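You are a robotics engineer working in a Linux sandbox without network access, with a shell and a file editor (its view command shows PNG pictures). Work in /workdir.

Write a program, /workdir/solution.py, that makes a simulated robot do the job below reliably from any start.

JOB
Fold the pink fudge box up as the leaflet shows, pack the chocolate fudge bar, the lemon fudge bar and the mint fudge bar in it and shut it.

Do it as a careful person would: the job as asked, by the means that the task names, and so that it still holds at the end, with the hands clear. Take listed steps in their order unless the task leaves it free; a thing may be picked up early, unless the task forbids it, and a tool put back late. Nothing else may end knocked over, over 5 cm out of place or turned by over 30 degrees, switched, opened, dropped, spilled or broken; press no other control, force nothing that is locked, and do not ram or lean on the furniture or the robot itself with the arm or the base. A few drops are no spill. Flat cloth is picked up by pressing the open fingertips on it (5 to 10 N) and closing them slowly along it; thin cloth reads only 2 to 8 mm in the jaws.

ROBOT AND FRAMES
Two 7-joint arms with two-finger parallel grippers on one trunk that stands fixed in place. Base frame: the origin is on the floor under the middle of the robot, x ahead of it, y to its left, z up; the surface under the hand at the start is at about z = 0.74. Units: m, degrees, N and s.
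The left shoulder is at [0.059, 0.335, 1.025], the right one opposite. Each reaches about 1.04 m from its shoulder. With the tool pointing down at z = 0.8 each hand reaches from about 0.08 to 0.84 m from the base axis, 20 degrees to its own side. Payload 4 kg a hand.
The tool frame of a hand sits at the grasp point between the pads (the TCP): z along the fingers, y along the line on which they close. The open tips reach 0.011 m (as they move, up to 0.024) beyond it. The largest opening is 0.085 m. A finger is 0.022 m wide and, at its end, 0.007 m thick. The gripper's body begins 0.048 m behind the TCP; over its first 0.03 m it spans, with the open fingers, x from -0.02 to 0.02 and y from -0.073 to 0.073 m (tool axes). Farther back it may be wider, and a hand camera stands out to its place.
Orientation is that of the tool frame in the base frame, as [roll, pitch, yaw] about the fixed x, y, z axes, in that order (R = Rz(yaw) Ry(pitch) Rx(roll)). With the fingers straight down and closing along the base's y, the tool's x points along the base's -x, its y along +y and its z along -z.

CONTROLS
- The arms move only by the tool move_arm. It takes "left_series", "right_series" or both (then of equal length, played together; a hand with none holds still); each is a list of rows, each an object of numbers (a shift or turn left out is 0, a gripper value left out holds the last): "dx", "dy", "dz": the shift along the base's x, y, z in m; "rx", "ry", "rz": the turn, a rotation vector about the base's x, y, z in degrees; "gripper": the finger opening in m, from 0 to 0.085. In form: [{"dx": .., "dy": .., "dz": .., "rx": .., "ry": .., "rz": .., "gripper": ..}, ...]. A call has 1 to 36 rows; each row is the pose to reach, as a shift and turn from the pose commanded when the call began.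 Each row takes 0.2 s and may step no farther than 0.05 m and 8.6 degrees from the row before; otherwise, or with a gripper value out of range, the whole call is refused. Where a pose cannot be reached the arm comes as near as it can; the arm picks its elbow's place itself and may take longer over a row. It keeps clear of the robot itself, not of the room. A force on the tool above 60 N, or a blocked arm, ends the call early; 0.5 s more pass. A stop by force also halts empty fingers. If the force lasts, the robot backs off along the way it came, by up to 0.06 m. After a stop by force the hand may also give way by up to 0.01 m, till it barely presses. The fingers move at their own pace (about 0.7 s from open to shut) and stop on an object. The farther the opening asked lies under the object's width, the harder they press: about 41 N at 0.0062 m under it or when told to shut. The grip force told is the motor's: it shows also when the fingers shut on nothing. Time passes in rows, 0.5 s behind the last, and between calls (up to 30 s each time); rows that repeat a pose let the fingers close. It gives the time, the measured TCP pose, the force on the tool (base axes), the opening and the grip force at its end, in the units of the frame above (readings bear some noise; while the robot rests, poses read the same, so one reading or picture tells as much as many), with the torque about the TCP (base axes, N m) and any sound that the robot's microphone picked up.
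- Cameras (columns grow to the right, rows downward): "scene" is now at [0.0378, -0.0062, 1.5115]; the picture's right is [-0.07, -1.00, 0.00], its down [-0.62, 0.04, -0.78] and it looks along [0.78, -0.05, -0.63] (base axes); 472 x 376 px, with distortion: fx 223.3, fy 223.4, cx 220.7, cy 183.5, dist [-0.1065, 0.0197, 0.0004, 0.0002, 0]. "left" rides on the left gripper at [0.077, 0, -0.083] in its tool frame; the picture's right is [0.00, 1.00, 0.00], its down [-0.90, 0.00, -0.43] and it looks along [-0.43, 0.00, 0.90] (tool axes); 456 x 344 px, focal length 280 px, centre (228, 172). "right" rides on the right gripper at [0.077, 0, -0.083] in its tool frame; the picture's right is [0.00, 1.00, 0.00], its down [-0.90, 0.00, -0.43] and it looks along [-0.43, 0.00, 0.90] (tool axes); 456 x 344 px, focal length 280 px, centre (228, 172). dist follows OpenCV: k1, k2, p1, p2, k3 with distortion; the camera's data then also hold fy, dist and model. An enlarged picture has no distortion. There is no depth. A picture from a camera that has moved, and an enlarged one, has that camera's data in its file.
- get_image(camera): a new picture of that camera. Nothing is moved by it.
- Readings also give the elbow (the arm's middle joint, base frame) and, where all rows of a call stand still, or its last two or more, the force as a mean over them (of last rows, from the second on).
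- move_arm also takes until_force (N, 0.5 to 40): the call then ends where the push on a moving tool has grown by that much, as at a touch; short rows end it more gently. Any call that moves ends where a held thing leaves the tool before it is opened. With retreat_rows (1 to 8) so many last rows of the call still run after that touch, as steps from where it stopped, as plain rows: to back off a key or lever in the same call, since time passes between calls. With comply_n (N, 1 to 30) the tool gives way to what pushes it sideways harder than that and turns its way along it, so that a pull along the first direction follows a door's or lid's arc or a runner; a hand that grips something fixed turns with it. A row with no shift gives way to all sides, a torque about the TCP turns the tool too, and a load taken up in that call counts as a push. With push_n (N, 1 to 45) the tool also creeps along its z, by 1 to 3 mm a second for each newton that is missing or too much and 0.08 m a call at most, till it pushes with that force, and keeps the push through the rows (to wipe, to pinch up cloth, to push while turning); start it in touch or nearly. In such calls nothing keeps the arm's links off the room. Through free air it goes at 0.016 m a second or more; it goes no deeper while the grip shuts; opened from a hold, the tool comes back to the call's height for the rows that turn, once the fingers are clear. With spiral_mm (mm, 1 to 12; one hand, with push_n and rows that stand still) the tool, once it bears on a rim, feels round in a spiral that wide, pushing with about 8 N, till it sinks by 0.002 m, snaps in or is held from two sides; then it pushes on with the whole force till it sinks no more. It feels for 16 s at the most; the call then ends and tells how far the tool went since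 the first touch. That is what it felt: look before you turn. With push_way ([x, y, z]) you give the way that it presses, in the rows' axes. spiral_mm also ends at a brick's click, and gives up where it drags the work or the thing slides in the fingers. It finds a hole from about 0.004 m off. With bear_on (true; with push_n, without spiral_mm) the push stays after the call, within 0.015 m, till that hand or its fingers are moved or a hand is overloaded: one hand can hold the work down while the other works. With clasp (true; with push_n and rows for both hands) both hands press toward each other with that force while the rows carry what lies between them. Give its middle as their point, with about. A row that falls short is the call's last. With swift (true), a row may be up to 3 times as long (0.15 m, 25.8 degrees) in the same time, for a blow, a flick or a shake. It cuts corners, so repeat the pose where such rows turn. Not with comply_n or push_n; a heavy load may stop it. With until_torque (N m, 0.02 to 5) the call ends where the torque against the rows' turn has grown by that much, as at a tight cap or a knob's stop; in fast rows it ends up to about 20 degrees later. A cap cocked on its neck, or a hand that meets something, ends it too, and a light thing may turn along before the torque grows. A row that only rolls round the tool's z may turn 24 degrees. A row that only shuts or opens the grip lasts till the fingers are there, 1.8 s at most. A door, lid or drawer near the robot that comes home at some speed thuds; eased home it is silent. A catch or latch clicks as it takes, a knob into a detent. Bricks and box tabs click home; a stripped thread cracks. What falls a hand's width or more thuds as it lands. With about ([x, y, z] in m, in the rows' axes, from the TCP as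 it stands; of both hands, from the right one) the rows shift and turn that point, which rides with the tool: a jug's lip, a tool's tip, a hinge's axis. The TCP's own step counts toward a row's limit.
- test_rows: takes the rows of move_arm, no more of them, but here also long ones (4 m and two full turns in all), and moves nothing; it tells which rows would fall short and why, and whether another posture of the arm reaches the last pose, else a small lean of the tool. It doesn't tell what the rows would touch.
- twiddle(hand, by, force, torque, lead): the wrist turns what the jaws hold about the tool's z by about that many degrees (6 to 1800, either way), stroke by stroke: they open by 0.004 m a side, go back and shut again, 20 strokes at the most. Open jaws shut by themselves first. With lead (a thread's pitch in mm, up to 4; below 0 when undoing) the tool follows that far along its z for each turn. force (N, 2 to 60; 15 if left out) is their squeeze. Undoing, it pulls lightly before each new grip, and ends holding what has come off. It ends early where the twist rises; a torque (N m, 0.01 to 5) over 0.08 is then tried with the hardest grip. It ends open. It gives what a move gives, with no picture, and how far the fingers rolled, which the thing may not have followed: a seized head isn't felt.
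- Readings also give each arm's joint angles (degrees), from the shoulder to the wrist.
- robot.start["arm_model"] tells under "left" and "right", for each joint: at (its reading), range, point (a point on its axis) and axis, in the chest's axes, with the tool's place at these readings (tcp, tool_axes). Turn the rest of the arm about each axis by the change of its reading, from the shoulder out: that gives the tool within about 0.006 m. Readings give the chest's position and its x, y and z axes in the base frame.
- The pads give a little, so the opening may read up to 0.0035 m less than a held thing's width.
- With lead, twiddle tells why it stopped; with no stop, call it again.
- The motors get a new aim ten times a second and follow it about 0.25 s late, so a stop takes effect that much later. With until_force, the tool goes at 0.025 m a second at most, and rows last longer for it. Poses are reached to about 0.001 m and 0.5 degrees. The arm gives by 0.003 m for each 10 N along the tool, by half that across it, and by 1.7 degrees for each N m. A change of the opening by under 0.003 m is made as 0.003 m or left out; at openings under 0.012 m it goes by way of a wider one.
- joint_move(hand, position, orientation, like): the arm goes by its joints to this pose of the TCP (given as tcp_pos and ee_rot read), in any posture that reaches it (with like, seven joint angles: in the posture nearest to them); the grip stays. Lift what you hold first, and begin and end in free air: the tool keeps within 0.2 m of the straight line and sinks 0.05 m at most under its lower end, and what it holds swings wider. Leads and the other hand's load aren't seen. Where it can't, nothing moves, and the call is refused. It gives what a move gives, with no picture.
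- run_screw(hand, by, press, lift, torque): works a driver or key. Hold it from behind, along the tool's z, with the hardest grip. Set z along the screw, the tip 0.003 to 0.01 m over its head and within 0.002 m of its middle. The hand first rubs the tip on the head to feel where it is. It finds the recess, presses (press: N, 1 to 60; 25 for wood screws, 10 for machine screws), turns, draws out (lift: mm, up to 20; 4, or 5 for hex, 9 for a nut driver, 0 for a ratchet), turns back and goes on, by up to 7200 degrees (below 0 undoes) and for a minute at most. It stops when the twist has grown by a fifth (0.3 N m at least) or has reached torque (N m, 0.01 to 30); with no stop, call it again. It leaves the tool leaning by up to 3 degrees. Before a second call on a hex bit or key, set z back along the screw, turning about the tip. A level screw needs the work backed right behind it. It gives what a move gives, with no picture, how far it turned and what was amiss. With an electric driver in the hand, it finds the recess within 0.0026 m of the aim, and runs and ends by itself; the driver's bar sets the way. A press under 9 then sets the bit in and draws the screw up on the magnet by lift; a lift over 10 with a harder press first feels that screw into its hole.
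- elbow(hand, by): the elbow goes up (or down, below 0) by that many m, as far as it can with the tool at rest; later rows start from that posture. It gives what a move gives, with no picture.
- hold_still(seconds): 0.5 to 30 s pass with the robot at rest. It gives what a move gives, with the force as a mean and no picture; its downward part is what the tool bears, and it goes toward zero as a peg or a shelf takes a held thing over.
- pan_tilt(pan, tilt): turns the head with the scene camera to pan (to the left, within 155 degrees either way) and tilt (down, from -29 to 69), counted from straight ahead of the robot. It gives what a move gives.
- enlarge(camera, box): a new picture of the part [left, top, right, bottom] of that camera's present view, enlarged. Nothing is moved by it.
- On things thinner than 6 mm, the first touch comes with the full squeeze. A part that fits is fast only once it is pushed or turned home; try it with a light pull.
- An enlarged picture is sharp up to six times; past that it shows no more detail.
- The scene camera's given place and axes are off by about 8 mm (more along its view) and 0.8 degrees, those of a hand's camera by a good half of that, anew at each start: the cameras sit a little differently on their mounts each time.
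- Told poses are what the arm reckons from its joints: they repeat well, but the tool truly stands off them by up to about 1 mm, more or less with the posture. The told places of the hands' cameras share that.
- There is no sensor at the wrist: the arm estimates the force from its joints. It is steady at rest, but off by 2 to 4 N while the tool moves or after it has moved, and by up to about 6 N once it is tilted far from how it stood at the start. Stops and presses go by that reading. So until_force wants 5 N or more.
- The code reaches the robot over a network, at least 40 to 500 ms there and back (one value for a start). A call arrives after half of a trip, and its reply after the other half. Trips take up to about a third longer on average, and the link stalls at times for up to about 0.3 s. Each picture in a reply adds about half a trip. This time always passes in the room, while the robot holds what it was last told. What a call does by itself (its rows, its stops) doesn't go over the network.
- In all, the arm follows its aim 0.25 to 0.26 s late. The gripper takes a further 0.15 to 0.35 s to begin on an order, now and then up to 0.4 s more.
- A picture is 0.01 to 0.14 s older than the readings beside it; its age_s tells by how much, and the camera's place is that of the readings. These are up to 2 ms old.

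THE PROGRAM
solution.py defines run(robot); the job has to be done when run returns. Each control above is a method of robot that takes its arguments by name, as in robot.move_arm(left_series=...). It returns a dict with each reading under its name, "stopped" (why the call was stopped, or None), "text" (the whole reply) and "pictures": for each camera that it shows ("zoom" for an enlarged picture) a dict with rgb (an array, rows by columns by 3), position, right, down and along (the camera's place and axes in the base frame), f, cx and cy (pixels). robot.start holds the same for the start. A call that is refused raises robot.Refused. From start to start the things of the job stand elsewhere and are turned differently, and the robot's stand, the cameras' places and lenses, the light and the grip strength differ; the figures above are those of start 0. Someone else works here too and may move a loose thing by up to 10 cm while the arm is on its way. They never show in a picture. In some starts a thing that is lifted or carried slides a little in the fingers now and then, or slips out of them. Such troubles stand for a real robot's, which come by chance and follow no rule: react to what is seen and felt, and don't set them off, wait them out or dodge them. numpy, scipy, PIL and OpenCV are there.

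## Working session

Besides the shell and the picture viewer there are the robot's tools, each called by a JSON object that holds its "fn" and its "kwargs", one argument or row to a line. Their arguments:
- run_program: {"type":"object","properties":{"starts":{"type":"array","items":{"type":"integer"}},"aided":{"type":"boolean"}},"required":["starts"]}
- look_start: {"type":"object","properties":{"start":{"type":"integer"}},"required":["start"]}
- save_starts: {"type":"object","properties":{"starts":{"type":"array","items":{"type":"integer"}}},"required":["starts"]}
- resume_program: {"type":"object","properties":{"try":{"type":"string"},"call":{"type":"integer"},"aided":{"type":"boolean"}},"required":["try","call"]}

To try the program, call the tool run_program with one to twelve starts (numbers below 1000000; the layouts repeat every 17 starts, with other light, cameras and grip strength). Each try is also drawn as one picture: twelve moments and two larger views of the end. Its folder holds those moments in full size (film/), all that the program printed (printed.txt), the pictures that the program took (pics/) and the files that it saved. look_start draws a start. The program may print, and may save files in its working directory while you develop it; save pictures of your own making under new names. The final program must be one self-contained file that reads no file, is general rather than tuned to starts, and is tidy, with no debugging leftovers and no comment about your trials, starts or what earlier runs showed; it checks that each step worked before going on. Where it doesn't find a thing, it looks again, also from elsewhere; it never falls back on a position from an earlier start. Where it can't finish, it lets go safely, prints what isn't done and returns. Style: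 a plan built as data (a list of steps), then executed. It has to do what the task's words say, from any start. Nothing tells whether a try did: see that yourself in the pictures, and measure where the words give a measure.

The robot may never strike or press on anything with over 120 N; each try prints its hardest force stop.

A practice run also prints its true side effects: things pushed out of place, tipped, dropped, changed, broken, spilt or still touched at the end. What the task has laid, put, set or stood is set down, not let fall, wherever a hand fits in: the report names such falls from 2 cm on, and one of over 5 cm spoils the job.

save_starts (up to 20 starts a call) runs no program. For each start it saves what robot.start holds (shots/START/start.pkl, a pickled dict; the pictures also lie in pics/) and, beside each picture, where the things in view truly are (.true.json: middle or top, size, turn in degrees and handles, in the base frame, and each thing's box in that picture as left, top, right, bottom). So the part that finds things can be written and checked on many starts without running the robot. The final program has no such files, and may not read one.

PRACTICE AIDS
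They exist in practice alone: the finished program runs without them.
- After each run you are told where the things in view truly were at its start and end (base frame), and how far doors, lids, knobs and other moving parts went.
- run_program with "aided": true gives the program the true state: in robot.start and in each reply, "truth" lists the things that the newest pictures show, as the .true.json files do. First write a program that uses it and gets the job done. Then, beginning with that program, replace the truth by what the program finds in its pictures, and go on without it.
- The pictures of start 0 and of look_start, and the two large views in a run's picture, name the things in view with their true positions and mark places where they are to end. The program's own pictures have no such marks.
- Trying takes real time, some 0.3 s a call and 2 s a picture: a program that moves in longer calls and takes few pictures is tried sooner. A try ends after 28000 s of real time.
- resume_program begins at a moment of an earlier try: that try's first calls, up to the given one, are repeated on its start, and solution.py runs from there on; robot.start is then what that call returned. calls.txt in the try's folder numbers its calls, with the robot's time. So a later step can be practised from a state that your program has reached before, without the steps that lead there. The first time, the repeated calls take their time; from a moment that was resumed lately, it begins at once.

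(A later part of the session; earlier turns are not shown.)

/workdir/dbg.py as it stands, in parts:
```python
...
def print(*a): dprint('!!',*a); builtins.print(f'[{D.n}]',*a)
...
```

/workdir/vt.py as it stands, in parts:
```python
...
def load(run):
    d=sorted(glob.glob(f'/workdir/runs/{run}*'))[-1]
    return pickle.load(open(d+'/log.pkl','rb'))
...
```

```bash
cd /workdir && cat > solution.py <<'EOF'
import numpy as np
def run(robot):
    cur = np.zeros(3)
    def go(pts, tag):
        nonlocal cur
        rows = [dict(zip(("dx", "dy", "dz"), map(float, np.array(p) - cur))) for p in pts]
        r = robot.move_arm(left_series=rows, right_series=rows)
        cur = np.array(pts[-1], float)
        base = np.array(robot.start["left_tcp_pos"])
        if r["stopped"]:
            cur = np.array(r["left_tcp_pos"]) - base
        print(tag, (cur * 1000).round(), "L", ((np.array(r["left_tcp_pos"]) - base) * 1000).round(), r["left_force"], "R", r["right_force"], (r["stopped"] or "")[:60])
    d = -0.022
    go([(0, 0, d / 2), (0, 0, d), (0, 0, d)], "press")
    for y in (-0.006, -0.012, -0.018, -0.024):
        go([(0, y, d)], "slow")
    go([(0, -0.024, 0)] * 2, "up")
    y = -0.024
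    for k in range(8):
        s = 0.011 * (1 if k % 2 == 0 else -1)
        go([(0, y, d / 2), (0, y, d), (0, y, d), (0, y + s, d), (0, y + 2 * s, d), (0, y + 2 * s, d)], "fast")
        y += 2 * s
        go([(0, y, 0)] * 2, "  up") if k == 7 else robot.move_arm(left_series=[dict(dz=-float(cur[2]))] * 2, right_series=[dict(dz=-float(cur[2]))] * 2)
        cur[2] = 0
EOF
```

```text
(no output)
```

{"fn": "resume_program", "kwargs": {
  "try": "runs/075_start212",
  "call": 194
}}

```text
start 212: the program ran to its end; ended at 451 s after 22 calls; force stops 0; side effects: none; picture: runs/078_start212/film.png
truly, at the start (base frame, m): pink fudge box middle [0.602, 0.224, 0.741], turned 175.0 degrees; chocolate fudge bar middle [0.761, 0.224, 0.753], turned -91.0 degrees; pink fudge box inside top [0.602, 0.222, 0.743], turned 175.0 degrees; lemon fudge bar middle [0.747, 0.078, 0.753], turned -102.0 degrees; mint fudge bar middle [0.743, -0.072, 0.753], turned -100.0 degrees; pink fudge box inner wall middle [0.617, 0.393, 0.741], turned to -0.0 degrees (shut 90.0, open 0.0); pink fudge box wall top middle [0.615, 0.365, 0.741], turned to -0.0 degrees (shut 90.0, open 0.0); pink fudge box right front ear middle [0.506, 0.346, 0.741], turned to -0.0 degrees (shut 90.0, open 0.0); pink fudge box front wall middle [0.612, 0.336, 0.741], turned to -0.0 degrees (shut 90.0, open 0.0); pink fudge box lid flap middle [0.573, -0.096, 0.741], turned to 0.0 degrees (shut 90.0, open 0.0); letter o tile middle [0.628, 0.593, 0.753], turned -81.0 degrees; cake pillar middle [0.548, -0.295, 0.767], turned -90.0 degrees; cake pillar middle [0.48, -0.295, 0.767], turned -90.0 degrees; pink fudge box lid middle [0.582, 0.006, 0.741], turned to 0.0 degrees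 (shut 90.0, open 0.0); pink fudge box right lid wing middle [0.485, 0.011, 0.741], turned to 0.0 degrees (shut 90.0, open 0.0); letter t tile middle [0.693, 0.593, 0.753], turned -81.0 degrees
truly, at the end (base frame, m): pink fudge box middle [0.519, 0.213, 0.741], turned 179.0 degrees; chocolate fudge bar middle [0.761, 0.224, 0.753], turned -91.0 degrees; pink fudge box inside top [0.519, 0.211, 0.743], turned 179.0 degrees; lemon fudge bar middle [0.747, 0.078, 0.753], turned -102.0 degrees; mint fudge bar middle [0.743, -0.072, 0.753], turned -100.0 degrees; pink fudge box lid flap middle [0.514, -0.109, 0.742], turned to 0.3 degrees (shut 90.0, open 0.0); pink fudge box right side middle [0.437, 0.214, 0.767], turned to 89.7 degrees (shut 90.0, open 0.0); pink fudge box lid middle [0.516, -0.006, 0.741], turned to -0.0 degrees (shut 90.0, open 0.0); pink fudge box right back ear middle [0.464, 0.129, 0.767], turned to 86.9 degrees (shut 90.0, open 0.0); pink fudge box inner wall middle [0.52, 0.292, 0.767], turned to 85.9 degrees (shut 90.0, open 0.0); pink fudge box wall top middle [0.52, 0.296, 0.792], turned to 93.3 degrees (shut 90.0, open 0.0); pink fudge box front wall middle [0.52, 0.3, 0.767], turned to 89.5 degrees (shut 90.0, open 0.0); pink fudge box left side middle [0.6, 0.212, 0.767], turned to 89.7 degrees (shut 90.0, open 0.0); pink fudge box left back ear middle [0.571, 0.127, 0.767], turned to 86.5 degrees (shut 90.0, open 0.0); pink fudge box right lid wing middle [0.419, -0.008, 0.742], turned to 0.4 degrees (shut 90.0, open 0.0); pink fudge box back wall middle [0.517, 0.1, 0.741], turned to 0.0 degrees (shut 90.0, open 0.0)
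truly, parts that move: pink fudge box inner wall turns from 90 (shut) to 0 (open) degrees: -0 at the start, -0 to 85.9 on the way, 85.9 at the end; pink fudge box wall top turns from 90 (shut) to 0 (open) degrees: -0 at the start, -0 to 93.3 on the way, 93.3 at the end; pink fudge box right front ear turns from 90 (shut) to 0 (open) degrees: -0 at the start, -0 to -0 on the way, -0 at the end; pink fudge box front wall turns from 90 (shut) to 0 (open) degrees: -0 at the start, -0 to 89.5 on the way, 89.5 at the end; pink fudge box lid flap turns from 90 (shut) to 0 (open) degrees: 0 at the start, 0 to 0.3 on the way, 0.3 at the end; pink fudge box lid turns from 90 (shut) to 0 (open) degrees: 0 at the start, -0.1 to 0 on the way, -0 at the end; pink fudge box right lid wing turns from 90 (shut) to 0 (open) degrees: 0 at the start, 0 to 0.4 on the way, 0.4 at the end; pink fudge box left side turns from 90 (shut) to 0 (open) degrees: 89.7 at the start, 89.7 to 89.7 on the way, 89.7 at the end
press [  0.   0. -22.] L [ -0.   0. -12.] [-4.1, 1.8, 21.0] R [-1.8, -2.8, 16.5] 
slow [  0.  -6. -22.] L [  0.  -1. -12.] [-4.7, 8.1, 21.3] R [-1.0, 3.9, 16.3] 
slow [  0. -12. -22.] L [  2.  -7. -11.] [-2.0, 8.0, 19.9] R [-0.2, 5.2, 15.7] 
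slow [  0. -18. -22.] L [  3. -15. -12.] [-2.9, 7.9, 19.9] R [1.2, 5.1, 15.4] 
slow [  0. -24. -22.] L [  3. -21. -12.] [-3.6, 5.4, 20.4] R [1.5, 5.9, 15.0] 
up [  0. -24.   0.] L [  0. -25.  -0.] [0.4, 0.8, 1.5] R [1.7, -1.3, 0.8] 
fast [  0.  -2. -22.] L [  3.  -8. -11.] [-1.4, -8.4, 19.4] R [-1.3, -9.4, 16.9] 
fast [  0. -24. -22.] L [  3. -21. -11.] [-1.1, 5.2, 21.3] R [-1.2, 4.9, 15.1] 
fast [  0.  -2. -22.] L [  3.  -7. -12.] [-2.5, -5.4, 19.3] R [-0.3, -8.7, 18.4] 
fast [  0. -24. -22.] L [  3. -20. -12.] [0.7, 6.4, 19.0] R [-1.3, 5.6, 15.5] 
fast [  0.  -2. -22.] L [  4.  -8. -12.] [-0.1, -7.9, 17.6] R [-1.8, -10.2, 17.5] 
fast [  0. -24. -22.] L [  3. -20. -12.] [-1.5, 4.9, 22.4] R [-0.1, 5.9, 14.9] 
fast [  0.  -2. -22.] L [  3.  -8. -11.] [-0.7, -7.2, 19.3] R [-2.0, -10.1, 17.4] 
fast [  0. -24. -22.] L [  3. -20. -12.] [-0.2, 7.3, 20.6] R [0.4, 4.8, 17.0] 
  up [  0. -24.   0.] L [ -1. -24.   1.] [1.2, 0.1, 1.0] R [0.8, -0.9, 1.8]
```

```bash
cd /workdir && cp final_075.py solution.py && cmp solution.py runs/075_start222/solution.py && echo restored
```

```text
restored
```

```bash
cd /workdir; cmp solution.py runs/075_start222/solution.py && echo final-ok; grep -nE "truth|open\(|workdir|pickle|start [0-9]|trial[s ]|TODO|debug" solution.py | grep -E "#|\"\"\"|truth|open\(|workdir|pickle"; grep -n "print(" solution.py; python3 - <<'EOF'
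import glob,json,cv2,numpy as np
t=[]
for s in ('221','222'):
    z=sorted(glob.glob(f'runs/075_start{s}/pics/*_zoom.png'),key=lambda f:int(f.split('/')[-1].split('_')[0]))
    wide=[f for f in z if json.load(open(f[:-3]+'json'))['f']<520 and int(f.split('/')[-1].split('_')[0])>290]
    for f in wide[:12]:
        im=cv2.resize(cv2.imread(f)[70:270,70:400],(264,160)); cv2.putText(im,s+' '+f.split('/')[-1][:3],(3,14),0,0.5,(0,255,255),2); t.append(im)
    while len(t)%6: t.append(np.zeros_like(t[0]))
cv2.imwrite('v/a.png',np.vstack([np.hstack(t[i:i+6]) for i in range(0,len(t),6)]))
EOF
```

```text
final-ok
1473:        print(f"Could not {title}: {trouble}.")
1490:            print("Not done:", "; ".join(title for title, *_ in PLAN[done:]) + ".")
1492:    print("The box is folded, packed and shut.")
```

View /workdir/v/a.png

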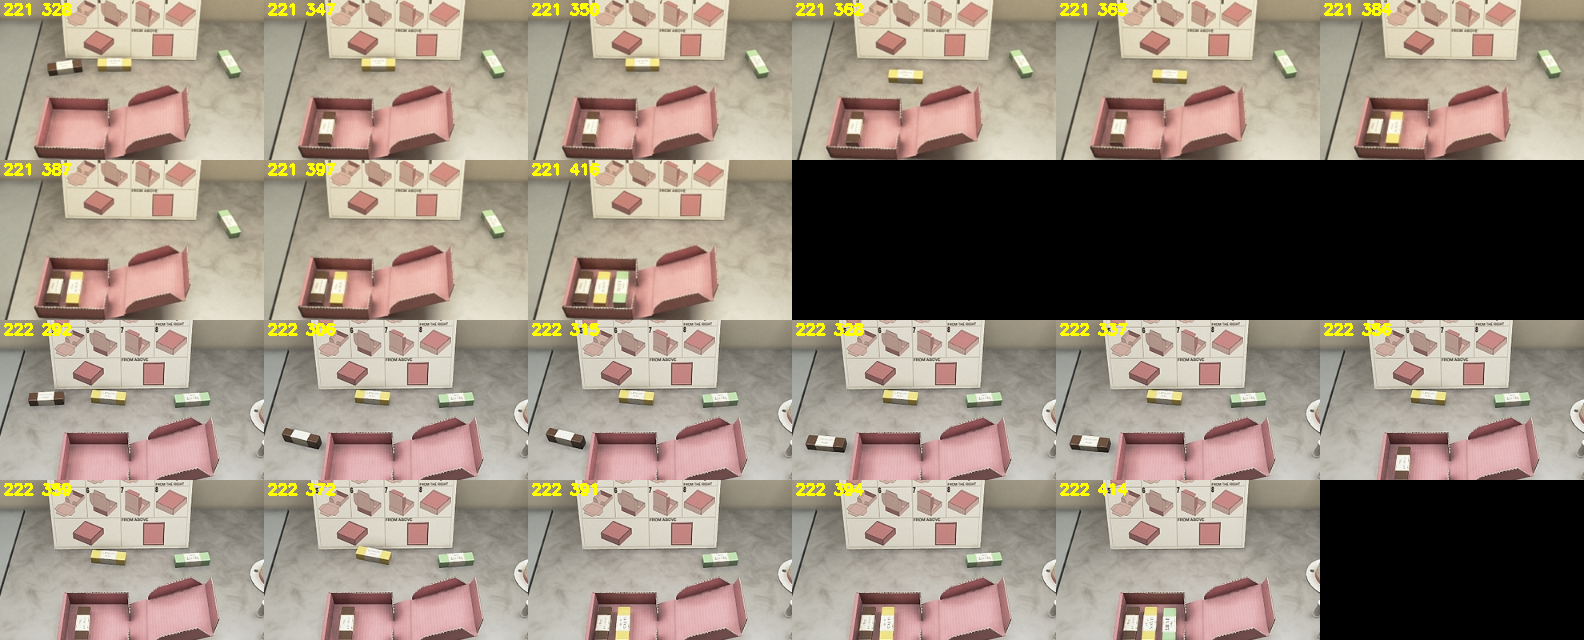

